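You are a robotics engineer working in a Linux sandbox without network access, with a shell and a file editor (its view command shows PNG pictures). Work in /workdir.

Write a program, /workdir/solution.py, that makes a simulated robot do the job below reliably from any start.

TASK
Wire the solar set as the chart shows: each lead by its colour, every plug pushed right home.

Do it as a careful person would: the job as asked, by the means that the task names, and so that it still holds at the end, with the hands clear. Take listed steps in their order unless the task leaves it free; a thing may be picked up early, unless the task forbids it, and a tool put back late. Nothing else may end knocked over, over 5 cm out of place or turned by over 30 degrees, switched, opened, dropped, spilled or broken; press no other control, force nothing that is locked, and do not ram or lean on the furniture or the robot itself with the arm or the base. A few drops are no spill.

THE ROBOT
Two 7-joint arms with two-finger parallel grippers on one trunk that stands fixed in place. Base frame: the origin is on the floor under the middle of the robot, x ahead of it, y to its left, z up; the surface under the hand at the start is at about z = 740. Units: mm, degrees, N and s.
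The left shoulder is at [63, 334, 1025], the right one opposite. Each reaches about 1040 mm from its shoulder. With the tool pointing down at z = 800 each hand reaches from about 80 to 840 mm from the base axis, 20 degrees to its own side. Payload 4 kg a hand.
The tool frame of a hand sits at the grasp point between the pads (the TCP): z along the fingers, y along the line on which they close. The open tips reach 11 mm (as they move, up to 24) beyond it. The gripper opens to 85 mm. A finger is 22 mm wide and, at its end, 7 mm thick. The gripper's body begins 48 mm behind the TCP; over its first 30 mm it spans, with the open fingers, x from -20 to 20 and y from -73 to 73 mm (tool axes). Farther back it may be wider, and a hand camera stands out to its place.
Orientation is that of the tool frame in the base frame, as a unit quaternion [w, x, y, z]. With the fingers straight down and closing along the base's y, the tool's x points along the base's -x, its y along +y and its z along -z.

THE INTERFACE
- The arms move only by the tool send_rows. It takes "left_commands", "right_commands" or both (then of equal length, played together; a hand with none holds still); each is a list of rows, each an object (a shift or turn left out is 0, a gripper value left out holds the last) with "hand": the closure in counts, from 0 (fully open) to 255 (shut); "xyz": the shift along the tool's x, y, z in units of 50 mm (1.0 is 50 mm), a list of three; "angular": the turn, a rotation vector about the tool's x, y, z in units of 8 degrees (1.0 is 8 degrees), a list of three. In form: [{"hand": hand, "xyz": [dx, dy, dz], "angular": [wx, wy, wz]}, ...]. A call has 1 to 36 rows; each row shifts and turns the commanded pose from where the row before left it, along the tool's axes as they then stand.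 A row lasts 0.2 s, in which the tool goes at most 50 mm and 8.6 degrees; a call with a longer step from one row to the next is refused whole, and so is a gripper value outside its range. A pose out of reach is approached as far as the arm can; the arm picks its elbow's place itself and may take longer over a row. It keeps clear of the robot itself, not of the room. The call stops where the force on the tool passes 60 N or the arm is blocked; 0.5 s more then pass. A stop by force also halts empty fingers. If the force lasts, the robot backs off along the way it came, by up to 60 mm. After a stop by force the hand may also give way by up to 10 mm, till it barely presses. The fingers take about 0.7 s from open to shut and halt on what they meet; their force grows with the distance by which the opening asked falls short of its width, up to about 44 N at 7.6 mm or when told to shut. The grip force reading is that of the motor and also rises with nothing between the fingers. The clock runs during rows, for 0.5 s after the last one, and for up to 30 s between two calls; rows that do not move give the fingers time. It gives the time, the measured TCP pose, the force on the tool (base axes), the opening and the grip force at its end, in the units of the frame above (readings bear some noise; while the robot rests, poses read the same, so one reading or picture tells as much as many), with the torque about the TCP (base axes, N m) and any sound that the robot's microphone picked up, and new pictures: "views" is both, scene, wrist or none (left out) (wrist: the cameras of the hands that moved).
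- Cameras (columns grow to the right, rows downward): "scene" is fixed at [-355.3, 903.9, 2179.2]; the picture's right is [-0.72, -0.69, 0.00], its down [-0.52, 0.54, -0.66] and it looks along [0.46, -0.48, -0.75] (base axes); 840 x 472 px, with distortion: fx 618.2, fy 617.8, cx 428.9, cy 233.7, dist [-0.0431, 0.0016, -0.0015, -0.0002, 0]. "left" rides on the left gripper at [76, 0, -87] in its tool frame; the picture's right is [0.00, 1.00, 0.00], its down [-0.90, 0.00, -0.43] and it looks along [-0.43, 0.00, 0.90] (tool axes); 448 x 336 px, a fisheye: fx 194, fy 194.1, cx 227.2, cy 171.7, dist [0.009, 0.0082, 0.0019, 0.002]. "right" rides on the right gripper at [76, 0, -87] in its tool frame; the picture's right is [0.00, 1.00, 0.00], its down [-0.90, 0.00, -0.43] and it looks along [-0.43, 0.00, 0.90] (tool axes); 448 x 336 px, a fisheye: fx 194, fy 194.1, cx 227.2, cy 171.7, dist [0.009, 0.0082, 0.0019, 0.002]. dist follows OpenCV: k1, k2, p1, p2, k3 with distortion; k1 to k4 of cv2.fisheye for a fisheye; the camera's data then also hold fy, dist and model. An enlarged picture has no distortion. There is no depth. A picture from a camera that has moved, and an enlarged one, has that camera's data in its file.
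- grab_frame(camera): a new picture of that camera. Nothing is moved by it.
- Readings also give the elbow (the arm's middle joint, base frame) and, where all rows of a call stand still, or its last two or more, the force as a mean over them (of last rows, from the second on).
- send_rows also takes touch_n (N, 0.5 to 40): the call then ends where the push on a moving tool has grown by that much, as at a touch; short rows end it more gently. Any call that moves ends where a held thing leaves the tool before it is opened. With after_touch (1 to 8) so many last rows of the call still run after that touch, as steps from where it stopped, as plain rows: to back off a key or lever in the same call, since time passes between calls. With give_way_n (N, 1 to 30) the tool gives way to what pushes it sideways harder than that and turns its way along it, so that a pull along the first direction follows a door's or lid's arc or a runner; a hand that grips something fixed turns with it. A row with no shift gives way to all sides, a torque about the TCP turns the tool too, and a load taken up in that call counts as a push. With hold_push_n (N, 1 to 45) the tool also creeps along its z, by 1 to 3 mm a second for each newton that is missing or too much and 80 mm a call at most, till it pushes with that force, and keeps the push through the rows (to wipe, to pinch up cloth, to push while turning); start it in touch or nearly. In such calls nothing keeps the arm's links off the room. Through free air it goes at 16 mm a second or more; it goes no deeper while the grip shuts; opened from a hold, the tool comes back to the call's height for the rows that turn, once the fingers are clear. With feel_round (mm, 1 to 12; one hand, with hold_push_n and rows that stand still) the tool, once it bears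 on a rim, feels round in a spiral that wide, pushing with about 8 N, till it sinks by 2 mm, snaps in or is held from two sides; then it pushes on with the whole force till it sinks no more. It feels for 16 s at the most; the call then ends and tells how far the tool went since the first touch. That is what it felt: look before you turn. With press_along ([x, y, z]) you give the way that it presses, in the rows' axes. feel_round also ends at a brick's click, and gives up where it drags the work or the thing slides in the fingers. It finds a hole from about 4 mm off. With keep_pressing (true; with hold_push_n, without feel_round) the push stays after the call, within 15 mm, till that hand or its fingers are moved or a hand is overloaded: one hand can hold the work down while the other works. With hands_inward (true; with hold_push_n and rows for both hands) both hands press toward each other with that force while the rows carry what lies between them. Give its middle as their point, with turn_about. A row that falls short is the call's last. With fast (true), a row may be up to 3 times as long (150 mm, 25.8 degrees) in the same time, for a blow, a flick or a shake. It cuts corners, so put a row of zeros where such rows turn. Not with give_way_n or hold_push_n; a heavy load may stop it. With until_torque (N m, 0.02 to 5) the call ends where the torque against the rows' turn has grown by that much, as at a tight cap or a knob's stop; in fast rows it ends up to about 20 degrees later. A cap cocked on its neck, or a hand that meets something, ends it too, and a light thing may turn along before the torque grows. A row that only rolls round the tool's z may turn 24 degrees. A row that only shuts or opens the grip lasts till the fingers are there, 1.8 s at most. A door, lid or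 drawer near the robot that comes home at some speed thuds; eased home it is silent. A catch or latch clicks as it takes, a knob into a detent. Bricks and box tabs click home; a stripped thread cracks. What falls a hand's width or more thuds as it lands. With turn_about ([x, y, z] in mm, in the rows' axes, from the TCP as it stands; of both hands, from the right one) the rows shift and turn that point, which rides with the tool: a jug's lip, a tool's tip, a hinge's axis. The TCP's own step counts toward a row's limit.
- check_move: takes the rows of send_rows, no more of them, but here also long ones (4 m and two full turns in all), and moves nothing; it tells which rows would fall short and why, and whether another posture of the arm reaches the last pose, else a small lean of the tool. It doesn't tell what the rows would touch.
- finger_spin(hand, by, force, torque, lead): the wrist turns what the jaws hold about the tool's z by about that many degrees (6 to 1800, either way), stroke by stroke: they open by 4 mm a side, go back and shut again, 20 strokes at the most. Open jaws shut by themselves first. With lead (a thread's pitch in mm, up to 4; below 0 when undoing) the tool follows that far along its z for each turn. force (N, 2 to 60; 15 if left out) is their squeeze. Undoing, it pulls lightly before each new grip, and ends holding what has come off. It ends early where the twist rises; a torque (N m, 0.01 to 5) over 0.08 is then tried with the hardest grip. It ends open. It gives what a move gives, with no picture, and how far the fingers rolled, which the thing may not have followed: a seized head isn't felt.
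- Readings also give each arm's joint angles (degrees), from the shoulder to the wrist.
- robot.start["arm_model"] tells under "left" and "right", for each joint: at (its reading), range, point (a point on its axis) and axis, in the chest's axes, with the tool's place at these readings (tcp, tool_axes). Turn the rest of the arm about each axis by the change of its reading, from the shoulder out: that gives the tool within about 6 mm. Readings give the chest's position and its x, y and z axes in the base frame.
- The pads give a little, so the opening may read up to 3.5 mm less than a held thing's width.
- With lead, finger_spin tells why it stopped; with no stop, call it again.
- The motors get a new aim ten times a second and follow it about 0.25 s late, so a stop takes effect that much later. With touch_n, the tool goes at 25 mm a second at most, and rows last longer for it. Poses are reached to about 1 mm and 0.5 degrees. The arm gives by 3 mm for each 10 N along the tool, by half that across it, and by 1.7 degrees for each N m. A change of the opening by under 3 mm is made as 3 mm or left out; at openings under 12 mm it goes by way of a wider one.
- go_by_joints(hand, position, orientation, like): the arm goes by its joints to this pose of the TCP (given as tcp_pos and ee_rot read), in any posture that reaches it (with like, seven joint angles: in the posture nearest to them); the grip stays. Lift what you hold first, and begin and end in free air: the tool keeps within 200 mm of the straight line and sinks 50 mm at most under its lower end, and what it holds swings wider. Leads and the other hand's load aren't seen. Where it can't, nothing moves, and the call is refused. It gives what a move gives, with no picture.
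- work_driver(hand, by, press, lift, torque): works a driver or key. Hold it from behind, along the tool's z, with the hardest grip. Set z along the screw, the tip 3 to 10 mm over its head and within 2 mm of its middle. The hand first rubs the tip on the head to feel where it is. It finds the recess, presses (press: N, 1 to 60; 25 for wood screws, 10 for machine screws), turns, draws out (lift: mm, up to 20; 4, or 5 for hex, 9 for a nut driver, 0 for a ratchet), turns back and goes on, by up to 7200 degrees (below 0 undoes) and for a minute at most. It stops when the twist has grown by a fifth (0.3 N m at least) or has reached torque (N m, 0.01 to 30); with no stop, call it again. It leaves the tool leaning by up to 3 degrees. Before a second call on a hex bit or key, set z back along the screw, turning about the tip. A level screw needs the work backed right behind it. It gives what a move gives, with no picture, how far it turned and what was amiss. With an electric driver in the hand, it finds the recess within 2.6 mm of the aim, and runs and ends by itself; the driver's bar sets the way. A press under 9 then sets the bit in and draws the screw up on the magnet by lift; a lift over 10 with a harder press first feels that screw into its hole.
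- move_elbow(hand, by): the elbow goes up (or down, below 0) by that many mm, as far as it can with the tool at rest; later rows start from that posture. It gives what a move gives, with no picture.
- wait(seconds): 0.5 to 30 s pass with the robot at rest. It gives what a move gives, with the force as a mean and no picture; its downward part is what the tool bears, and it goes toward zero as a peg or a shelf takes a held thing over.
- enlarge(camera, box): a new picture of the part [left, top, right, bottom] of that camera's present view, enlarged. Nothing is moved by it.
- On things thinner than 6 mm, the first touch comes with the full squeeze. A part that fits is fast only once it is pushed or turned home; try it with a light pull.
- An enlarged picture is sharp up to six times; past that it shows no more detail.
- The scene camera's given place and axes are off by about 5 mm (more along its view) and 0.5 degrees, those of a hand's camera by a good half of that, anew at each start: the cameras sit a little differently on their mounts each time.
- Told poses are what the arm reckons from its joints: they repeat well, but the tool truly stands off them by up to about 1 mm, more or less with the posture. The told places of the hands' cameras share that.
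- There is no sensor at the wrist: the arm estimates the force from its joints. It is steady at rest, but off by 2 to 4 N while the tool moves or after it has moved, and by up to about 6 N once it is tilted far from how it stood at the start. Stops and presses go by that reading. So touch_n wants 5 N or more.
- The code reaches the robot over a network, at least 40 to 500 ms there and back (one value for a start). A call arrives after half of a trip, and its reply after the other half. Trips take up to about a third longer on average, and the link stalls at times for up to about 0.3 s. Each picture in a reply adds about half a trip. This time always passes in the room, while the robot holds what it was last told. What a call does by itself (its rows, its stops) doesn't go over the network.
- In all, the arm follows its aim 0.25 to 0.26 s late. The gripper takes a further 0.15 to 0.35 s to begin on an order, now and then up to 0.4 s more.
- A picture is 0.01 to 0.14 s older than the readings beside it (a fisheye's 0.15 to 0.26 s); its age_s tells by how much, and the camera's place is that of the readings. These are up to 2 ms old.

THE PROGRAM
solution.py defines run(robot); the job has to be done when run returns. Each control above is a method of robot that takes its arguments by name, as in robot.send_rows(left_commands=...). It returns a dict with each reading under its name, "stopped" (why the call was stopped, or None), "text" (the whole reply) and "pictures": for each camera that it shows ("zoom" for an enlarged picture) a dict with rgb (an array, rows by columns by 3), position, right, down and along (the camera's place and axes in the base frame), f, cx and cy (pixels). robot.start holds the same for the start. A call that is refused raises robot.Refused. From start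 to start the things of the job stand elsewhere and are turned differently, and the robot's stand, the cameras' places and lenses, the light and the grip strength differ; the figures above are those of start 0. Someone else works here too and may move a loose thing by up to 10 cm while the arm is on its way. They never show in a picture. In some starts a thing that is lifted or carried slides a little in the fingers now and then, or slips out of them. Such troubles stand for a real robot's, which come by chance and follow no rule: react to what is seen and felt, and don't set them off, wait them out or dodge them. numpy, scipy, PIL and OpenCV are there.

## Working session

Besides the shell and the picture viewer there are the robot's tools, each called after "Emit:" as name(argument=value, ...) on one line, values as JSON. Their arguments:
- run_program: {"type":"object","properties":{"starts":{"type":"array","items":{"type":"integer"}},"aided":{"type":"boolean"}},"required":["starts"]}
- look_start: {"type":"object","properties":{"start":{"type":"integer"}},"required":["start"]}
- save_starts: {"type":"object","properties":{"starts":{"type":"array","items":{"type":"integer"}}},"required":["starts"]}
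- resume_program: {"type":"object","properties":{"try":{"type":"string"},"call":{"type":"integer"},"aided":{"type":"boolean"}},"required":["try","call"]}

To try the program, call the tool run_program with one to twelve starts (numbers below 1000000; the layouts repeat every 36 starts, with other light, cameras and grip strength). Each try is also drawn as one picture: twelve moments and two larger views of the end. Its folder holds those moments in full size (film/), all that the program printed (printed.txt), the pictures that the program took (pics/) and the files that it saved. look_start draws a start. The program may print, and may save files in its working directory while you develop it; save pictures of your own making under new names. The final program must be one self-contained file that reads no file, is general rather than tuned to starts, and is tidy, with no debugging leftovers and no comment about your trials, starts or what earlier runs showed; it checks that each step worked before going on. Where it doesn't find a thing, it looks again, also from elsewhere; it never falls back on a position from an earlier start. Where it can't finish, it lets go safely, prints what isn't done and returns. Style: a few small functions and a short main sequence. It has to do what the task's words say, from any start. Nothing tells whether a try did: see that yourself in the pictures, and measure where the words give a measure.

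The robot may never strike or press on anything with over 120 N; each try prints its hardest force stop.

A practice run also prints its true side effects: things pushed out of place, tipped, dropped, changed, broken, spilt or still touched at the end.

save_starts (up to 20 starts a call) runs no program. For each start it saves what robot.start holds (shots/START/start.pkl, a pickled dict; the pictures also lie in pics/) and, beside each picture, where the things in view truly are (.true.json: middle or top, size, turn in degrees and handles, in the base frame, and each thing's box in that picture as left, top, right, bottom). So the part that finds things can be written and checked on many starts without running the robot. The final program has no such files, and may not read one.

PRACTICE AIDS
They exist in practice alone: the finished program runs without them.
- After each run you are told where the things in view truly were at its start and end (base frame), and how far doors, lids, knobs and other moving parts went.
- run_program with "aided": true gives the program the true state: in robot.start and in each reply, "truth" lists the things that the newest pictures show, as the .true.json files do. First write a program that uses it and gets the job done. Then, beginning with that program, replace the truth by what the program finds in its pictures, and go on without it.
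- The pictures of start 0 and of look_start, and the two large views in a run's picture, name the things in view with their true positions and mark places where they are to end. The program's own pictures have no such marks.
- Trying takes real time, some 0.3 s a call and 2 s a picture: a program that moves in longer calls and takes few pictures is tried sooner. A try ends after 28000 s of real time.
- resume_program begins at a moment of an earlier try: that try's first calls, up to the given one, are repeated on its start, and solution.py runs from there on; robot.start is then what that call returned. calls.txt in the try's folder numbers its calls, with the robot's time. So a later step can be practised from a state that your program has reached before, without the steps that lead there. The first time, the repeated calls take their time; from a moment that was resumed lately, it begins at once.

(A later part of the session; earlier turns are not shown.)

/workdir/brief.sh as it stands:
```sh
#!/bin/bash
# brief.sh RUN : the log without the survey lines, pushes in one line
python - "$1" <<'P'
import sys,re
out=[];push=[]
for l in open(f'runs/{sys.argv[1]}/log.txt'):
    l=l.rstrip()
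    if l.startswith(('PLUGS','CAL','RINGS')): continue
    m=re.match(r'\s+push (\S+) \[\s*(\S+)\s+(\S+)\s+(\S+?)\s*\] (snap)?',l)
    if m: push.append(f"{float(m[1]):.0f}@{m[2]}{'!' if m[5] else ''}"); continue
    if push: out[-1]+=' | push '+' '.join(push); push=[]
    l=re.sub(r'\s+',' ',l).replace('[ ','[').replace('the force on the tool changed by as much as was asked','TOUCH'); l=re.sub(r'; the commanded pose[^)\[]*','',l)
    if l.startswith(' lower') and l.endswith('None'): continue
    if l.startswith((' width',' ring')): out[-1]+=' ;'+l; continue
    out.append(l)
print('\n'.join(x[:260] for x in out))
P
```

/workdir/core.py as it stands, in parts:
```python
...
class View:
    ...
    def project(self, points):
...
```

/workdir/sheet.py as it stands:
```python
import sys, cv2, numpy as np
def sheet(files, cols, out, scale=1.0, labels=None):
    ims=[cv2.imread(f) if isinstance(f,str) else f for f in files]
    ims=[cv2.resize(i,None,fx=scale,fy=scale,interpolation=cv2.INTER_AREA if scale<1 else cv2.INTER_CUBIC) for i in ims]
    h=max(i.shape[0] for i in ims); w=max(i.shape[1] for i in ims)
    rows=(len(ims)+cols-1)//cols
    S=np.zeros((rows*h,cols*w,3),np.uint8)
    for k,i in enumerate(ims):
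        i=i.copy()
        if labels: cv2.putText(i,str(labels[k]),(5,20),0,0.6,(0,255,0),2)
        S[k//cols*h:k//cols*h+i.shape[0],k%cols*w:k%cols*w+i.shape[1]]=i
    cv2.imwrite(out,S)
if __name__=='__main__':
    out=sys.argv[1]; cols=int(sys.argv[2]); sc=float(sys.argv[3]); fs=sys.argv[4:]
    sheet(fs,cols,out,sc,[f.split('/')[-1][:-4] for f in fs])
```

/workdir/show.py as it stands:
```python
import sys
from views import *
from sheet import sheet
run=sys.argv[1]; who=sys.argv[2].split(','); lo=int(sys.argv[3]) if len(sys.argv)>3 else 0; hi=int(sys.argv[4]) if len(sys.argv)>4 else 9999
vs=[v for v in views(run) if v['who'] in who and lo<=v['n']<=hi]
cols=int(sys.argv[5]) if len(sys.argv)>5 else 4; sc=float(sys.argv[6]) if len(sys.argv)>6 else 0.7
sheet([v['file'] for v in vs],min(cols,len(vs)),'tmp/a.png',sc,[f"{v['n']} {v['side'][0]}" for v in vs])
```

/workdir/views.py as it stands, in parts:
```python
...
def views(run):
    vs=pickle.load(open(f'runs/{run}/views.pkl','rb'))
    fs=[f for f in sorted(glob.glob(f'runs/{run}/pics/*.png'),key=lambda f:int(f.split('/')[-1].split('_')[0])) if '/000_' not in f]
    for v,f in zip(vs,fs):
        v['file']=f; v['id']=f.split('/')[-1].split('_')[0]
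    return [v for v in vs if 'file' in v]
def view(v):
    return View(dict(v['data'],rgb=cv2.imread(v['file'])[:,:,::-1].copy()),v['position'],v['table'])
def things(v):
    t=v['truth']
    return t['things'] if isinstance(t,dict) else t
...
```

```bash
cd /workdir && python show.py 019_start1 look_down 100 170 3 1.0 && cp tmp/a.png tmp/a1.png; python show.py 019_start3 look_down 0 9999 4 0.8 && cp tmp/a.png tmp/a3.png; ./brief.sh 019_start3 | head -80
```

```text
JOB left yellow [575. 3.3 748. ] PANEL PANEL 58.4 call 41
 close [573.8 5. 748. ] 1 0.7 level 0.0 | true [574. 5. 748.] yaw 1 tilt 90
 crowd 0.0 under [] ; width 15.6
 held [0.5 -0.2 -1.1] dip 0.5 0.62 at [573.6 5.6 747.8] | true [574. 6. 748.] yaw 1 tilt 90
 held [1. -0.2 -1.4] dip 0.3 0.64 at [605.6 358.9 775.6] | true [606. 359. 776.] yaw 0 tilt 90 ; ring [653. 359.3 779.8] 0.76 | push 4@3. 8@4.8 12@6.2 15@9.2 17@11.5! 26@11.9
JOB right yellow [577. -125.5 748. ] PANEL CONTROLLER 142.3 call 81
 close [578.3 -124.6 748. ] -70 0.65 level 0.0 | true [578. -125. 748.] yaw -71 tilt 90
 crowd 0.0 under [] ; width 15.6
 held [0.3 -0.1 -0.7] dip 0.7 0.6 at [578.8 -124.5 747.4] | true [579. -124. 748.] yaw -69 tilt 90
 held [1.5 -0. -0.9] dip 0.1 0.69 at [606.6 23.2 775.1] | true [605. 23. 776.] yaw 0 tilt 90 ; ring [653. 24.1 780.1] 0.75 | push 2@3.7 5@6.1 8@8.4 9@11.2 12@13.5! 20@13.5
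JOB right blue [503. 71.5 748. ] PUMP PUMP 222.1 call 121
 close [504.8 72.3 748. ] -26 0.6 level 0.0 | true [506. 72. 748.] yaw -26 tilt 90
 crowd 0.238 under [15, 20]
 pull [464.6 92.4 744. ] -26 0 way 45 ; width 2.8
 set down [523. -100. 748.] -26
JOB right blue [523. -100.3 748. ] PUMP PUMP 295.8 call 156
 close [523.3 -98.4 748. ] -36 0.64 level 0.0 | true [523. -98. 748.] yaw -35 tilt 90
 crowd 0.0 under [] ; width 15.6
 held [1.3 -0. -1.4] dip 0.2 0.6 at [524.1 -99.3 746.6] | true [523. -98. 748.] yaw -36 tilt 90
 held [2.4 -0.1 -1.6] dip -0.4 0.62 at [608.6 -334.2 776.8] | true [606. -334. 778.] yaw 0 tilt 90 ; ring [653. -335.1 780.4] 0.69 | push -2@4.3 3@5.9 8@7.5 13@9.1 18@10.1 19@14.2! 25@14.8
JOB left blue [589. 172.3 748. ] PUMP CONTROLLER 378.9 call 197
 close [589. 172.9 748. ] 53 0.63 level 0.0 | true [590. 172. 748.] yaw 54 tilt 90
 crowd 0.137 under [30, 35, 55, 60, 65, 70, 75, 80, 85, 90, 95]
 pull [495.8 63.8 744. ] 65 0 way 145 ; width 6.4
 TROUBLE the fingers closed to 6.4 mm






JOB left blue [589. 168.8 748. ] PUMP CONTROLLER 454.1 call 241
 close [589.2 170.3 748. ] 52 0.62 level 0.0 | true [590. 170. 748.] yaw 53 tilt 90
 pull [495.9 61.7 744. ] 67 0 way 145 ; width 6.4
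 TROUBLE the fingers closed to 6.4 mm






JOB left blue [589. 167.8 748. ] PUMP CONTROLLER 526.9 call 285
 close [588.5 168.9 748. ] 52 0.63 level 0.0 | true [590. 169. 748.] yaw 52 tilt 90
 pull [497. 64.7 744. ] 64 0 way 140 ; width 6.0
 TROUBLE the fingers closed to 6.0 mm






JOB left blue [589. 166.2 748. ] PUMP CONTROLLER 598.4 call 329
 close [589.2 167.8 748. ] 51 0.63 level 0.0 | true [590. 167. 748.] yaw 51 tilt 90
 pull [497.3 63.8 744. ] 63 0 way 140 ; width 6.4
 TROUBLE the fingers closed to 6.4 mm






JOB left blue [589. 166.6 748. ] PUMP CONTROLLER 673.1 call 373
 close [588.6 166.5 748. ] 51 0.63 level 0.0 | true [590. 166. 748.] yaw 51 tilt 90
 pull [498.9 66.8 744. ] 60 0 way 135 ; width 6.4
 TROUBLE the fingers closed to 6.4 mm






JOB left blue [589. 163.5 748. ] PUMP CONTROLLER 746.5 call 417
 close [588.7 165.9 748. ] 50 0.63 level 0.0 | true [590. 165. 748.] yaw 50 tilt 90
 pull [499.1 66.3 744. ] 59 0 way 135 ; width 5.6
 TROUBLE the fingers closed to 5.6 mm
```

View /workdir/tmp/a1.png

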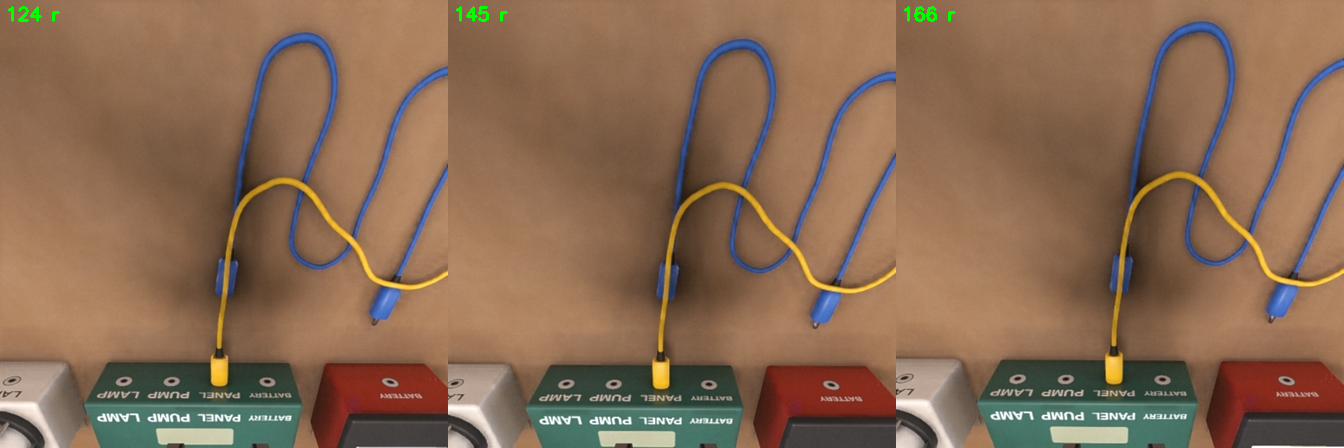

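View /workdir/tmp/a3.png

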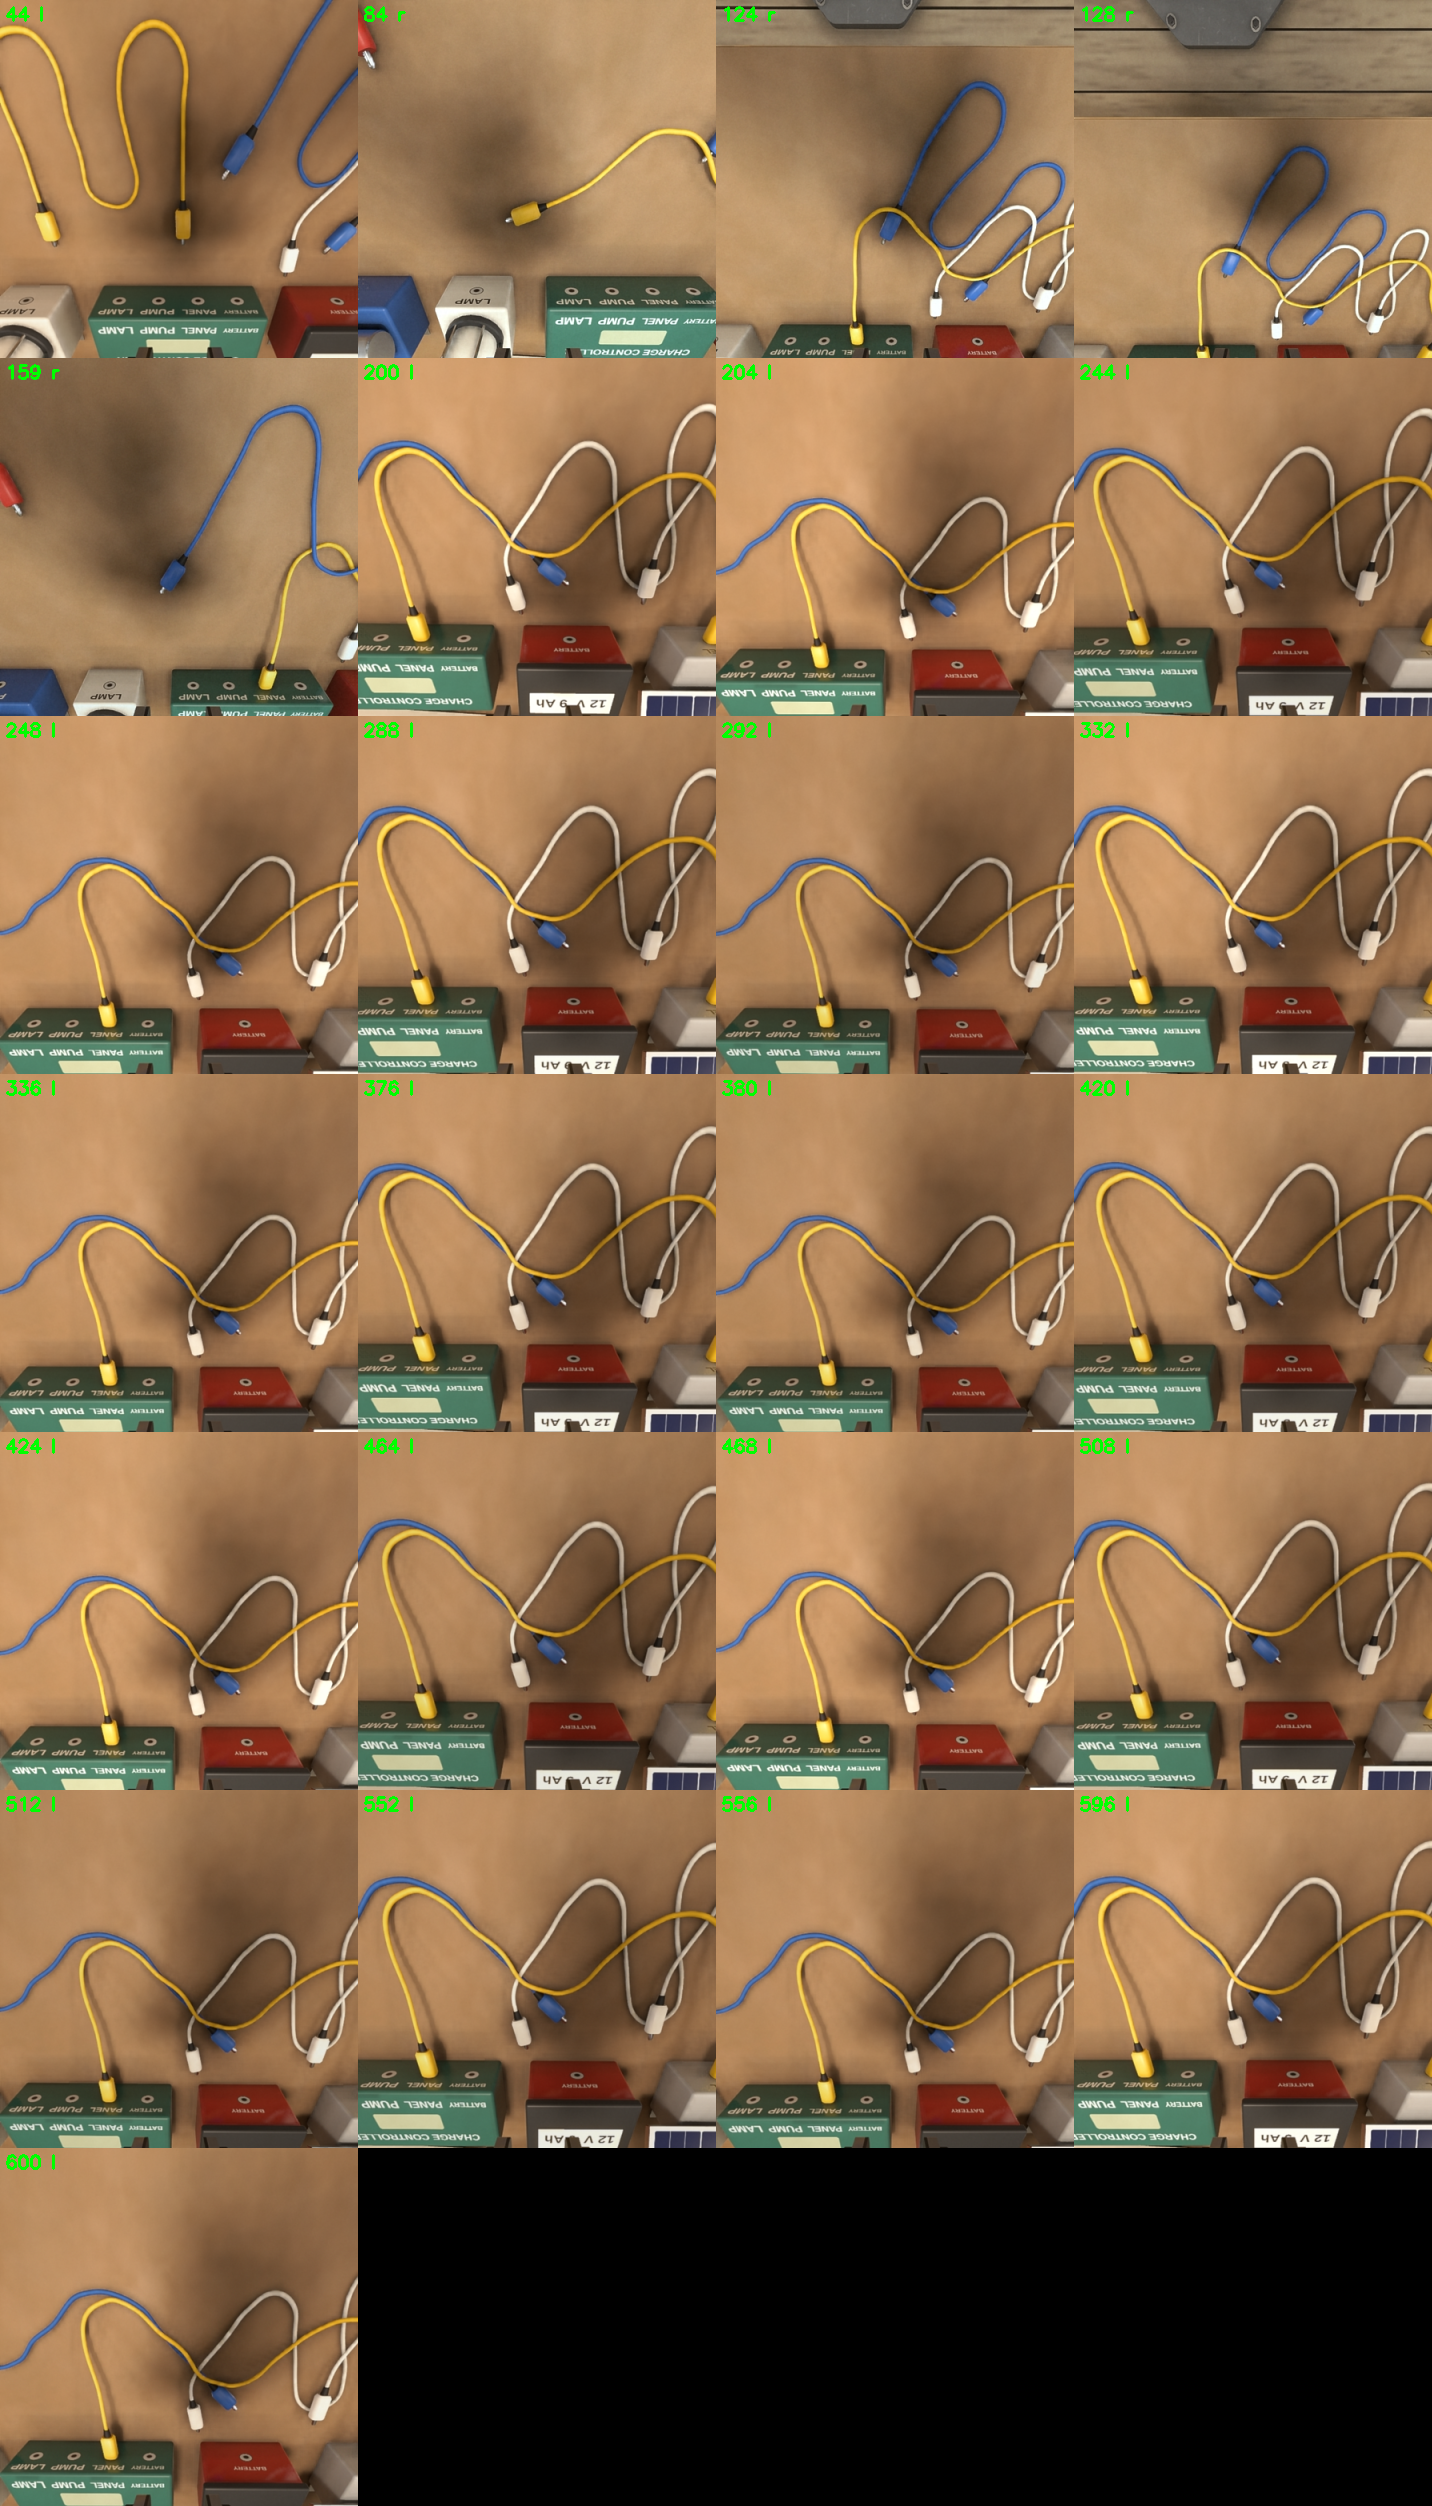

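```bash
cd /workdir && for s in 4 5 6 7; do echo "== $s"; ./brief.sh 019_start$s | grep -v '^\s*$' | grep -v '^ held' | sed 's/| true.*//' | cut -c1-170; done
```

```text
== 4
JOB left yellow [578. -6.2 748. ] PANEL PANEL 47.2 call 41
 close [577.6 -7.1 748. ] -20 0.7 level 0.0 
 crowd 0.0 under [] ; width 15.6
JOB right yellow [506. -65.8 748. ] PANEL CONTROLLER 118.9 call 81
 close [501.8 -68.7 748. ] -59 0.61 level 0.0 
 crowd 0.0 under [] ; width 15.6
JOB right blue [590. 44.4 748. ] PUMP PUMP 180.6 call 119
 close [587.7 42.2 748. ] 24 0.59 level 0.0 
 crowd 0.183 under [40, 45]
 pull [499.8 6.6 744. ] 15 0 way 95 ; width 2.4
 set down [526. -100. 748.] 24
JOB right blue [524. -93. 748.] PUMP PUMP 241.7 call 155
 close [525.1 -94.4 748. ] -3 0.58 level 0.0 
 crowd 0.0 under [] ; width 15.6
JOB right blue [566. -51. 748.] PUMP CONTROLLER 307.2 call 194
 close [563.9 -53.6 748. ] 10 0.58 level 0.0 
 crowd 0.0 under [] ; width 15.6
JOB left white [572. 279. 748.] LAMP LAMP 366.8 call 233
 close [572.2 278.2 748. ] 27 0.73 level 0.0 
 crowd 0.0 under [40, 45]
 pull [511.3 243.9 744. ] 30 0 way 70 ; width 3.2
 set down [506. 3. 748.] 27
JOB right white [504. 4.1 748. ] LAMP LAMP 428.7 call 268
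 close [503.8 4.7 748. ] 30 0.67 level 0.0 
 crowd 0.0 under [] ; width 15.6
JOB left white [474. 194.1 748. ] LAMP CONTROLLER 493.1 call 306
 close [473.3 193.6 748. ] 64 0.68 level 0.0 
 crowd 0.0 under [] ; width 15.6
JOB right red [540. -243.3 748. ] BATTERY BATTERY 563.6 call 345
 close [538.8 -243.5 748. ] 19 0.53 level 0.0 
 crowd 0.151 under [35, 40]
 pull [477. -263.5 744. ] 16 0 way 65 ; width 3.2
 set down [496. 6.5 748. ] 19
JOB left red [500. -0.5 748. ] BATTERY BATTERY 629.8 call 380
 close [500.5 1.6 748. ] 11 0.59 level 0.0 
 crowd 0.0 under [] ; width 15.6
JOB right red [544. -241.3 748. ] BATTERY CONTROLLER 695.8 call 419
 close [545.7 -239.5 748. ] -58 0.49 level 0.0 
 crowd 0.116 under [15, 20]
 pull [521.2 -201.8 744. ] -55 0 way 45 ; width 2.8
 set down [466. -130. 748.] -30
JOB right red [466. -132.5 748. ] BATTERY CONTROLLER 748.5 call 454
 close [465.3 -131.5 748. ] -39 0.51 level 0.0 
 crowd 0.0 under [] ; width 15.6
END 818.0 493 2420 {'send_rows': (221, 816), 'enlarge': (42, 66), 'check_move': (106, 47), 'grab_frame': (50, 73), 'go_by_joints': (42, 229), 'send_rows_touch': (32, 1176
== 5
JOB left yellow [605. -67.5 748. ] PANEL PANEL 50.2 call 41
 close [605.5 -62.4 748. ] -16 0.76 level 0.0 
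 crowd 0.0 under [] ; width 15.7
JOB right yellow [527. -63.7 748. ] PANEL CONTROLLER 127.5 call 81
 close [525.6 -63.7 748. ] -55 0.69 level 0.0 
 crowd 0.0 under [] ; width 15.7
JOB right blue [585. 1.9 748. ] PUMP PUMP 195.0 call 121
 close [586.4 4.6 748. ] -5 0.67 level 0.0 
 crowd 0.0 under [] ; width 15.7
JOB left blue [557. 63.9 748. ] PUMP CONTROLLER 268.5 call 161
 close [559.6 64. 748. ] 55 0.65 level 0.0 
 crowd 0.0 under [25, 30]
 pull [530.8 23.2 744. ] 52 0 way 50 ; width 2.8
 set down [465. 64. 748.] 30
JOB left blue [427. 46. 748.] PUMP CONTROLLER 327.3 call 196
 close [428.5 47.9 748. ] 87 0.62 level 0.0 
 crowd 0.0 under [] ; width 15.7
JOB left white [587. 275.3 748. ] LAMP LAMP 397.3 call 236
 close [584.9 275.2 748. ] 21 0.77 level 0.0 
 crowd 0.0 under [50, 55]
 pull [510.8 245.1 744. ] 21 0 way 80 ; width 3.1
 set down [505. 5.9 748. ] 21
JOB right white [507. 5.4 748. ] LAMP LAMP 464.8 call 271
 close [507.4 6. 748. ] 21 0.76 level 0.0 
 crowd 0.0 under [] ; width 15.7
JOB left white [515. 126.1 748. ] LAMP CONTROLLER 533.0 call 310
 close [512.7 126.3 748. ] 52 0.74 level 0.0 
 crowd 0.222 under []
 pull [488.1 94.7 744. ] 52 0 way 40 ; width 2.8
 set down [475. 100. 748.] 30
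JOB left white [475. 97.6 748. ] LAMP CONTROLLER 587.5 call 345
 close [473.7 98.5 748. ] 43 0.75 level 0.0 
 crowd 0.0 under [] ; width 15.7
JOB right red [505. -276.5 748. ] BATTERY BATTERY 659.0 call 384
 close [504.3 -280.9 748. ] -7 0.57 level 0.0 
 crowd 0.118 under [0]
 pull [464.6 -275.8 744. ] -7 0 way 40 ; width 2.8
 set down [515. -4.9 748. ] -7
JOB left red [515. -3.9 748. ] BATTERY BATTERY 726.1 call 419
 close [514. -3.5 748. ] 8 0.64 level 0.0 
 crowd 0.0 under [] ; width 15.7
JOB right red [467. -190.3 748. ] BATTERY CONTROLLER 793.6 call 458
 close [467. -188.7 748. ] -68 0.58 level 0.0 
 crowd 0.0 under [] ; width 15.7
END 866.3 496 2556 {'send_rows': (224, 858), 'enlarge': (42, 72), 'check_move': (106, 51), 'grab_frame': (50, 76), 'go_by_joints': (42, 244), 'send_rows_touch': (32, 1242
== 6
JOB left yellow [429. -64.5 748. ] PANEL PANEL 63.9 call 41
 close [429.4 -63. 748. ] 12 0.74 level 0.0 
 crowd 0.0 under [] ; width 15.5
JOB right yellow [411. -45.5 748. ] PANEL CONTROLLER 158.1 call 80
 close [410.8 -47.4 748. ] -62 0.57 level 0.0 
 crowd 0.044 under []
 pull [384.9 1.1 744. ] -62 0 way 55 ; width 2.5
 set down [465. -87.4 748. ] -30
JOB right yellow [425. -47.3 748. ] PANEL CONTROLLER 230.9 call 115
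 close [426.1 -45.6 748. ] -66 0.58 level 0.0 
 crowd 0.013 under [] ; width 15.5
JOB right blue [433. 4.8 748. ] PUMP PUMP 307.6 call 154
 close [431.9 3.6 748. ] 10 0.61 level 0.0 
 crowd 0.0 under [] ; width 15.5
JOB left blue [441. 52.4 748. ] PUMP CONTROLLER 391.5 call 193
 close [440.8 53.1 748. ] 48 0.57 level 0.0 
 crowd 0.095 under [20, 25]
 pull [410.3 13.7 744. ] 51 0 way 50 ; width 2.5
 set down [365. 53.1 748. ] 30
JOB left blue [337. 38.3 748. ] PUMP CONTROLLER 460.3 call 228
 close [336.8 37.2 748. ] 82 0.61 level 0.0 
 crowd 0.0 under [] ; width 15.5
JOB right white [517. 140.4 748. ] LAMP LAMP 541.8 call 268
 close [515.8 142.6 748. ] 3 0.71 level 0.0 
 crowd 0.0 under [60, 65]
 pull [430.2 159.7 744. ] -36 0 way 90 ; width 2.8
 set down [405. 4.3 748. ] 3
JOB right white [405. -5.7 748. ] LAMP LAMP 620.1 call 303
 close [405.3 -2.4 748. ] -5 0.7 level 0.0 
 crowd 0.0 under [] ; width 15.5
JOB left white [497. 234.2 748. ] LAMP CONTROLLER 698.5 call 342
 close [497.8 233.6 748. ] 56 0.63 level 0.0 
 crowd 0.036 under [15, 20]
 pull [470.4 198.1 744. ] 41 0 way 45 ; width 2.5
 set down [375. 130. 748.] 30
JOB left white [373. 125.9 748. ] LAMP CONTROLLER 764.8 call 377
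 close [374.2 124.7 748. ] 59 0.7 level 0.0 
 crowd 0.0 under [] ; width 15.5
JOB left red [405. -274.6 748. ] BATTERY BATTERY 851.1 call 422
 close [406.2 -273.9 748. ] -1 0.58 level 0.0 
 crowd 0.178 under [0]
 pull [366.2 -273.3 744. ] -1 0 way 40 ; width 2.5
 set down [405. 4.9 748. ] -1
JOB left red [405. 2.6 748. ] BATTERY BATTERY 930.2 call 457
 close [405. 5.5 748. ] 14 0.64 level 0.0 
 crowd 0.0 under [] ; width 15.5
JOB right red [369. -186.9 748. ] BATTERY CONTROLLER 1009.2 call 496
 close [370.4 -185.8 748. ] -66 0.5 level 0.0 
 crowd 0.0 under [] ; width 15.5
END 1097.7 536 3033 {'send_rows': (238, 1066), 'enlarge': (44, 84), 'check_move': (118, 108), 'grab_frame': (54, 98), 'go_by_joints': (46, 294), 'send_rows_touch': (36, 1
== 7
JOB left yellow [523. -99.2 748. ] PANEL PANEL 59.2 call 41
 close [520.8 -97.2 748. ] 13 0.69 level 0.0 
 crowd 0.0 under [] ; width 15.5
JOB right yellow [513. -60.9 748. ] PANEL CONTROLLER 142.1 call 80
 close [514.2 -60.2 748. ] -60 0.59 level 0.0 
 crowd 0.0 under [] ; width 15.5
JOB right blue [557. 57.7 748. ] PUMP PUMP 217.1 call 120
 close [558.1 56.6 748. ] -19 0.58 level 0.0 
 crowd 0.014 under [30, 35]
 pull [501.2 126.4 744. ] -202 180 way 235 ; width 3.1
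 set down [525. -100. 748.] -19
JOB right blue [607. -330.8 748. ] PUMP PUMP 293.6 call 157
 close [604.6 -329.6 748. ] -37 0.58 level 0.0 
 crowd 0.0 under [] ; width 15.5
JOB right blue [509. -169.5 748. ] PUMP CONTROLLER 368.8 call 199
 close [510.2 -168.4 748. ] 90 0.54 level False 
 pull [513.4 -253.4 744. ] 93 180 way 85 ; width 1.9
 set down [525. -100. 748.] 30
JOB right blue [511. -125.7 748. ] PUMP CONTROLLER 452.0 call 239
 close [511. -125.5 748. ] 101 0.59 level False 
 pull [511. -125.5 748. ] 101 180 way 0 ; width 15.5
 set down [525. -100. 748.] 30
JOB right blue [519. -99.7 748. ] PUMP CONTROLLER 519.8 call 277
 close [522.9 -98.3 748. ] 56 0.57 level 0.0 
 crowd 0.0 under [] ; width 15.5
JOB right white [499. -199.7 748. ] LAMP LAMP 594.4 call 317
 close [499.1 -197. 748. ] -56 0.63 level 0.0 
 crowd 0.16 under [5, 10]
 pull [476.5 -164. 744. ] -53 0 way 40 ; width 2.5
 set down [515. -100. 748.] -30
JOB right white [517. -101.9 748. ] LAMP LAMP 658.0 call 352
 close [516.9 -98.4 748. ] -28 0.69 level 0.0 
 crowd 0.0 under [] ; width 15.5
JOB left white [433. 130.3 748. ] LAMP CONTROLLER 732.6 call 391
 close [434.1 128.7 748. ] 76 0.67 level 0.0 
 crowd 0.0 under [] ; width 15.5
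JOB right red [557. -298.6 748. ] BATTERY BATTERY 818.2 call 431
 close [557.7 -295.6 748. ] 4 0.53 level 0.0 
 crowd 0.107 under []
 pull [517.8 -298.4 744. ] 1 0 way 40 ; width 2.5
 set down [525. -54. 748.] 4
JOB left red [525. -55. 748.] BATTERY BATTERY 889.9 call 466
 close [522.9 -55.2 748. ] 19 0.61 level 0.0 
 crowd 0.0 under [] ; width 15.5
JOB right red [521. -331.2 748. ] BATTERY CONTROLLER 969.2 call 506
 close [521.7 -332.4 748. ] -59 0.55 level 0.0 
 crowd 0.0 under [] ; width 15.5
END 1057.7 546 2992 {'send_rows': (240, 1052), 'enlarge': (44, 83), 'check_move': (127, 112), 'grab_frame': (54, 100), 'go_by_joints': (45, 282), 'send_rows_touch': (36, 
```

```bash
cd /workdir && for s in 8 10 11 12 13; do echo "== $s"; ./brief.sh 019_start$s | grep -v '^\s*$' | grep -v '^ held' | sed 's/| true.*//' | grep -v '^ close\|crowd 0.0 under \[\] ; width 15' | cut -c1-170; done
```

```text
== 8
JOB left yellow [547. -87.2 748. ] PANEL PANEL 59.0 call 41
 crowd 0.047 under []
 pull [508.3 -99.9 744. ] 23 0 way 40 ; width 2.9
 set down [585. 110. 748.] 23
JOB left yellow [585. 111.7 748. ] PANEL PANEL 131.7 call 76
JOB right yellow [585. -141.6 748. ] PANEL CONTROLLER 206.4 call 115
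JOB right blue [629. -90. 748.] PUMP PUMP 283.8 call 155
JOB right blue [543. -181. 748.] PUMP CONTROLLER 364.9 call 195
JOB left white [655. 260.2 748. ] LAMP LAMP 443.6 call 235
 crowd 0.0 under [90, 95]
 pull [553.5 195.9 744. ] 18 0 way 120 ; width 2.3
 TROUBLE the left hand can't lay the white plug down
JOB left white [515. 260.5 748. ] LAMP LAMP 512.0 call 268
JOB right white [517. -225.5 748. ] LAMP CONTROLLER 608.4 call 311
 pull [518.2 -224.6 748. ] 160 180 way 0 ; width 15.7
 set down [565. -140. 748.] 30
JOB right white [573. -124.6 748. ] LAMP CONTROLLER 676.9 call 349
JOB right red [647. -321.1 748. ] BATTERY BATTERY 750.3 call 389
 crowd 0.089 under [5, 10]
 pull [589.8 -299.2 744. ] -20 0 way 60 ; width 3.2
 set down [525. -5.8 748. ] -17
JOB left red [527. -5.7 748. ] BATTERY BATTERY 826.5 call 424
JOB right red [531. -237.4 748. ] BATTERY CONTROLLER 903.0 call 464
END 986.3 503 2726 {'send_rows': (225, 986), 'enlarge': (42, 84), 'check_move': (110, 98), 'grab_frame': (50, 89), 'go_by_joints': (42, 246), 'send_rows_touch': (34, 1210
== 10
JOB left yellow [556. 4.2 748. ] PANEL PANEL 60.8 call 41
JOB left yellow [478. 7.4 748. ] PANEL CONTROLLER 146.3 call 81
JOB right blue [536. 74.3 748. ] PUMP PUMP 221.4 call 120
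 crowd 0.018 under [] ; width 15.6
 STOP 130 stopped in row 10 (right hand): TOUCH[-0.9, 0.4, -1.5] [4.4, 1.9, -2.7]
 TROUBLE the lead has caught on something
JOB right blue [538. 81. 748.] PUMP PUMP 303.9 call 164
 pull [478.3 73. 744. ] 8 0 way 60 ; width 3.1
 set down [524. -85.2 748. ] 5
JOB right blue [526. -81. 748.] PUMP PUMP 374.4 call 199
JOB left blue [520. 139.7 748. ] PUMP CONTROLLER 452.6 call 239
 crowd 0.222 under []
 pull [488. 78.7 744. ] 62 0 way 70 ; width 3.1
 set down [484. 160. 748.] 30
JOB left blue [444. 80.9 748. ] PUMP CONTROLLER 524.0 call 274
JOB left white [550. 285.9 748. ] LAMP LAMP 601.1 call 314
 crowd 0.187 under [25, 30]
 pull [492. 299.5 744. ] -12 0 way 60 ; width 3.1
 set down [484. 44.4 748. ] -15
JOB right white [486. 50.2 748. ] LAMP LAMP 675.5 call 349
JOB left white [538. 315.9 748. ] LAMP CONTROLLER 757.0 call 390
 crowd 0.21 under [20, 25]
 pull [516.3 272.7 744. ] 62 0 way 50 ; width 2.9
 set down [474. 100. 748.] 30
JOB left white [476. 98.6 748. ] LAMP CONTROLLER 823.9 call 425
JOB right red [578. -289. 748.] BATTERY BATTERY 901.2 call 465
 crowd 0.108 under []
 pull [543.4 -309. 744. ] 34 0 way 40 ; width 2.4
 set down [504. 43.8 748. ] 30
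JOB left red [504. 42.5 748. ] BATTERY BATTERY 977.5 call 500
JOB right red [552. -203.5 748. ] BATTERY CONTROLLER 1054.6 call 539
 crowd 0.0 under [25, 30]
 pull [527.7 -157.8 744. ] -60 0 way 55 ; width 2.9
 set down [464. -78.7 748. ] -30
JOB left red [430. -65.3 748. ] BATTERY CONTROLLER 1119.9 call 574
END 1200.3 612 3176 {'send_rows': (264, 1023), 'enlarge': (52, 102), 'check_move': (137, 114), 'grab_frame': (62, 109), 'go_by_joints': (53, 281), 'send_rows_touch': (44,
== 11
JOB left yellow [450. -13.6 748. ] PANEL PANEL 53.9 call 41
JOB left yellow [396. 95. 748.] PANEL CONTROLLER 134.0 call 81
 crowd 0.042 under []
 pull [394.7 95.2 748. ] -33 0 way 0 ; width 21.6
 TROUBLE the fingers closed to 21.6 mm
JOB left yellow [394. 93. 748.] PANEL CONTROLLER 197.5 call 125
 pull [291.6 206.1 744. ] -114 180 way 165 ; width 3.2
 set down [454. 54.3 748. ] -30
JOB left yellow [446. 109.6 748. ] PANEL CONTROLLER 277.4 call 166
JOB right blue [392. 179.5 748. ] PUMP PUMP 356.1 call 218
JOB left blue [442. 189.8 748. ] PUMP CONTROLLER 439.2 call 259
 crowd 0.221 under []
 pull [400.5 94. 744. ] 57 0 way 105 ; width 2.9
 set down [474. 40. 748.] 30
JOB left blue [482. 15.2 748. ] PUMP CONTROLLER 505.2 call 294
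JOB left white [394. 345. 748.] LAMP LAMP 572.0 call 336
 pull [389. 342.6 747.5] 17 0 way 5 ; width 15.5
 set down [394. 54.8 748. ] 17
JOB right white [394. 53.6 748. ] LAMP LAMP 635.5 call 373
JOB left white [334. 243.3 748. ] LAMP CONTROLLER 709.2 call 414
JOB left red [464. -189. 748.] BATTERY BATTERY 785.9 call 454
 crowd 0.102 under [20, 25]
 pull [414.2 -164.7 744. ] -23 0 way 55 ; width 2.9
 set down [384. 57.3 748. ] -23
JOB left red [378. 42.8 748. ] BATTERY BATTERY 854.2 call 490
JOB right red [372. -141.9 748. ] BATTERY CONTROLLER 923.3 call 529
END 999.9 567 2851 {'send_rows': (247, 938), 'enlarge': (50, 84), 'check_move': (130, 79), 'grab_frame': (54, 85), 'go_by_joints': (47, 285), 'send_rows_touch': (39, 1365
== 12
JOB left yellow [478. -121.4 748. ] PANEL PANEL 74.3 call 41
JOB right yellow [420. -160.1 748. ] PANEL CONTROLLER 169.8 call 80
 crowd 0.169 under []
 pull [404. -116.3 744. ] -69 0 way 45 ; width 2.7
 set down [426. -100. 748.] -30
JOB right yellow [422. -97.7 748. ] PANEL CONTROLLER 245.2 call 115
JOB right blue [430. 13.3 748. ] PUMP PUMP 332.8 call 155
 crowd 0.095 under [20, 25]
 pull [380.1 11. 744. ] 4 0 way 50 ; width 2.7
 set down [426. -90. 748.] 1
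JOB right blue [428. -86.1 748. ] PUMP PUMP 410.7 call 190
JOB right blue [404. 38.8 748. ] PUMP CONTROLLER 510.4 call 230
 crowd 0.125 under []
 pull [378.2 8.8 744. ] 56 0 way 40 ; width 2.7
 set down [396. 101.4 748. ] 30
JOB right blue [392. 15.1 748. ] PUMP CONTROLLER 591.6 call 266
 crowd 0.138 under []
 pull [372.4 -18.4 744. ] 62 0 way 40 ; width 2.7
 set down [366. -3. 748.] 30
JOB right blue [364. -7.6 748. ] PUMP CONTROLLER 667.4 call 301
JOB right white [492. 172.8 748. ] LAMP LAMP 757.0 call 341
 crowd 0.15 under [30, 35]
 pull [413.5 178.9 744. ] -2 0 way 80 ; width 3.1
 set down [396. -55.2 748. ] -5
JOB right white [398. -51.4 748. ] LAMP LAMP 842.2 call 376
JOB left white [450. 217.7 748. ] LAMP CONTROLLER 931.5 call 415
 crowd 0.01 under [25, 30]
 pull [424.4 174.1 744. ] 59 0 way 50 ; width 2.7
 set down [406. 107.3 748. ] 30
JOB right white [408. 103.5 748. ] LAMP CONTROLLER 1004.2 call 450
JOB right red [486. -249.8 748. ] BATTERY BATTERY 1096.8 call 489
 crowd 0.176 under [20, 25, 30, 95]
 pull [376.1 -190.1 744. ] -4 0 way 125 ; width 3.1
 set down [436. -56.1 748. ] -28
JOB left red [446. -29.2 748. ] BATTERY BATTERY 1186.1 call 525
 crowd 0.28 under []
 pull [407.7 -12.7 744. ] -19 0 way 40 ; width 2.4
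 set down [406. -46.3 748. ] -19
JOB left red [406. -45.2 748. ] BATTERY BATTERY 1260.5 call 560
JOB right red [398. -325.1 748. ] BATTERY CONTROLLER 1349.8 call 600
 crowd 0.093 under []
 pull [376.7 -291.7 744. ] -63 0 way 40 ; width 2.7
 set down [396. -60. 748.] -30
JOB right red [398. -64.6 748. ] BATTERY CONTROLLER 1429.4 call 635
END 1519.7 674 3589 {'send_rows': (286, 1189), 'enlarge': (52, 110), 'check_move': (156, 173), 'grab_frame': (70, 133), 'go_by_joints': (57, 374), 'send_rows_touch': (53,
== 13
JOB left yellow [573.5 -92.4 748. ] PANEL PANEL 50.0 call 41
 crowd 0.074 under []
 pull [468.9 -80.4 744. ] -15 0 way 105 ; width 3.5
 set down [573.5 130. 748. ] -9
JOB left yellow [565.5 108.3 748. ] PANEL PANEL 117.3 call 76
JOB left yellow [587.5 149.5 748. ] PANEL CONTROLLER 183.5 call 116
 TROUBLE the yellow plug is not where it was
JOB right yellow [515.5 -98.3 748. ] PANEL CONTROLLER 210.1 call 137
 crowd 0.051 under []
 pull [483. -20.4 744. ] -60 0 way 85 ; width 3.1
 set down [573.5 -118.7 748. ] -30
JOB right blue [639.5 -65.6 748. ] PUMP PUMP 275.9 call 172
JOB right yellow [461.5 -41.5 748. ] PANEL CONTROLLER 348.0 call 212
JOB right blue [585.5 -21.3 748. ] PUMP CONTROLLER 417.2 call 252
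 crowd 0.118 under []
 pull [565. -54.9 744. ] 56 0 way 40 ; width 2.7
 set down [523.5 -22.4 748. ] 30
JOB right blue [517.5 -26.2 748. ] PUMP CONTROLLER 475.7 call 287
JOB right white [543.5 181.5 748. ] LAMP LAMP 541.9 call 326
JOB left white [523.5 129.6 748. ] LAMP CONTROLLER 621.9 call 366
JOB right red [527.5 -357.7 748. ] BATTERY BATTERY 694.7 call 405
JOB right red [541.5 -241.4 748. ] BATTERY CONTROLLER 775.9 call 445
 crowd 0.116 under []
 pull [515.4 -197.4 744. ] -59 0 way 50 ; width 3.1
 set down [553.5 -70. 748. ] -30
JOB right red [555.5 -72. 748. ] BATTERY CONTROLLER 834.1 call 480
END 899.1 518 2551 {'send_rows': (231, 862), 'enlarge': (43, 73), 'check_move': (112, 63), 'grab_frame': (54, 92), 'go_by_joints': (45, 228), 'send_rows_touch': (33, 1220
```

```bash
cd /workdir && python show.py 019_start13 look_down,find_plugs 105 215 6 0.7; grep PLUGS runs/019_start13/log.txt | head -7; ls runs/019_start13; cat runs/019_start13/printed.txt | head
```

```text
PLUGS [('w', 548, 330, 0, 1.56), ('r', 610, -482, 30, 1.54), ('w', 542, 182, 0, 1.52), ('b', 620, 84, 10, 1.51), ('y', 548, -248, -10, 1.5), ('r', 528, -356, 30, 1.38), ('b', 638, -66, 10, 1.31), ('y', 574, -92, 0, 1.01)]
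PLUGS [('w', 544, 182, 0, 1.57), ('w', 548, 332, 0, 1.54), ('y', 528, -170, -60, 1.52), ('b', 638, -66, 10, 1.52), ('r', 610, -482, 30, 1.49), ('r', 528, -358, 30, 1.46), ('b', 620, 84, 10, 1.37), ('y', 566, 108, -30, 1.24)]
PLUGS [('r', 610, -484, 30, 1.55), ('w', 546, 330, 0, 1.54), ('w', 542, 180, 0, 1.52), ('b', 638, -67, 10, 1.43), ('b', 618, 82, 10, 1.4), ('r', 528, -358, 30, 1.37), ('y', 588, 150, 90, 0.77)]
PLUGS [('w', 542, 182, 0, 1.57), ('w', 548, 332, 0, 1.54), ('b', 638, -66, 10, 1.54), ('y', 516, -98, -70, 1.53), ('r', 610, -482, 30, 1.49), ('b', 618, 84, 10, 1.47), ('r', 528, -356, 30, 1.34)]
PLUGS [('w', 548, 331, 0, 1.55), ('r', 610, -483, 30, 1.53), ('w', 544, 180, 0, 1.48), ('r', 528, -358, 30, 1.42), ('b', 620, 84, 10, 1.39), ('b', 640, -66, 0, 1.36)]
PLUGS [('w', 546, 330, 0, 1.54), ('r', 610, -482, 30, 1.5), ('w', 542, 180, 0, 1.48), ('b', 588, -22, 60, 1.3), ('r', 526, -360, 30, 1.25), ('y', 462, -42, -80, 0.85)]
PLUGS [('w', 548, 332, 0, 1.55), ('w', 542, 181, 0, 1.51), ('r', 608, -479, 40, 1.51), ('r', 526, -359, 30, 1.28), ('b', 586, -21, 60, 1.16)]
calls.txt
film
film.png
log.txt
pics
printed.txt
solution.py
views.pkl
```

View /workdir/tmp/a.png

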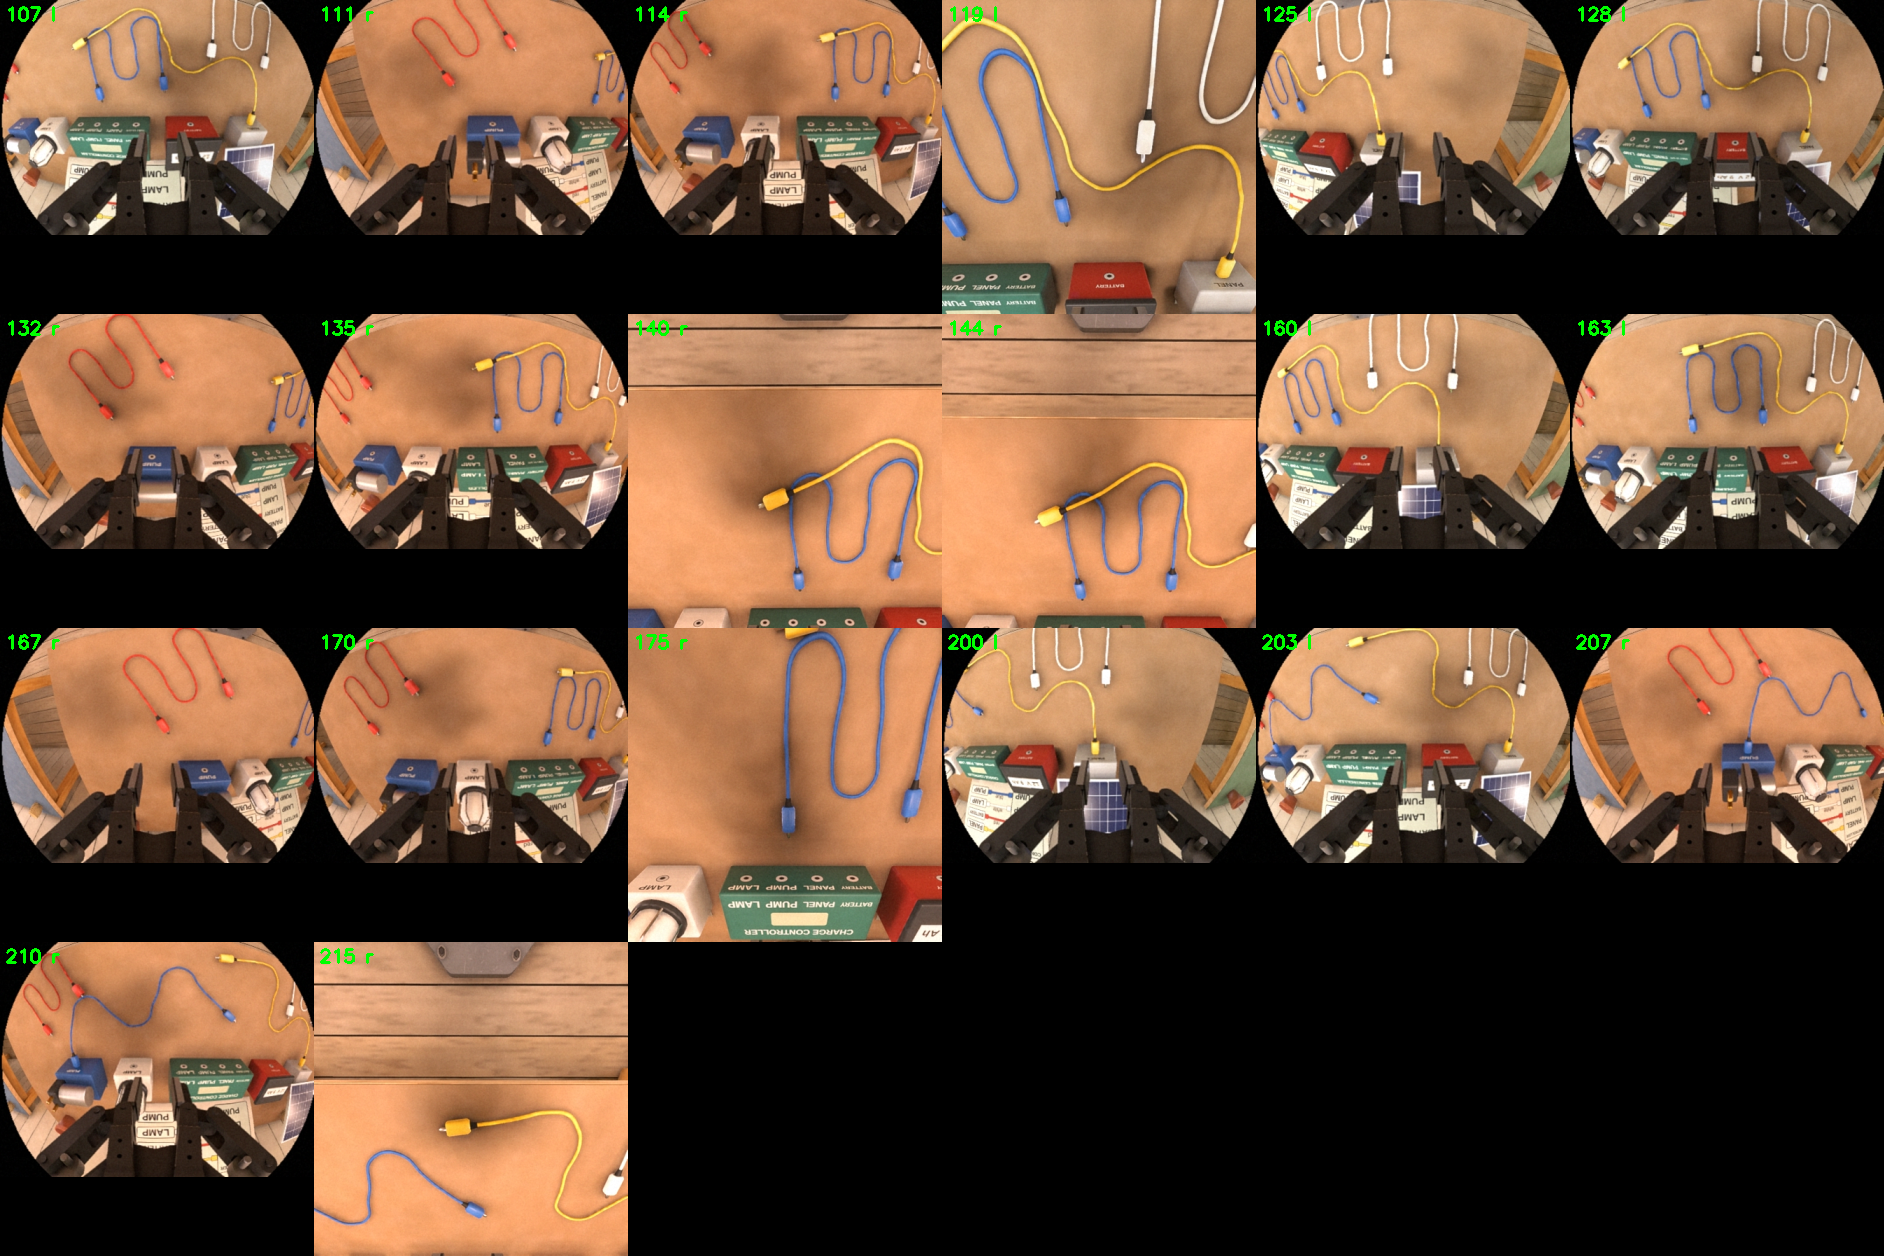

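```bash
cd /workdir && cat > tmp/t20.py <<'E'
from views import *
vs=views('019_start13')
v=[v for v in vs if v['n']==107][0]
for t in things(v): print({k:t[k] for k in t if k not in('box',)})
V=view(v)
print(V.table, np.exp(V.table)-8)
p=V.project(np.array([528,-100,750.]));print(p)
x,y=p.astype(int)
print(V.data['rgb'][y-8:y+9:2,x-12:x+13:3].reshape(9,-1))
E
PYTHONPATH=. python tmp/t20.py; ls shots | wc -l
```

```text
40Traceback (most recent call last):
  File "/workdir/tmp/t20.py", line 1, in <module>
    from views import *
  File "/workdir/views.py", line 1, in <module>
    import pickle, glob, numpy as np, cv2, json
ModuleNotFoundError: No module named 'cv2'
```

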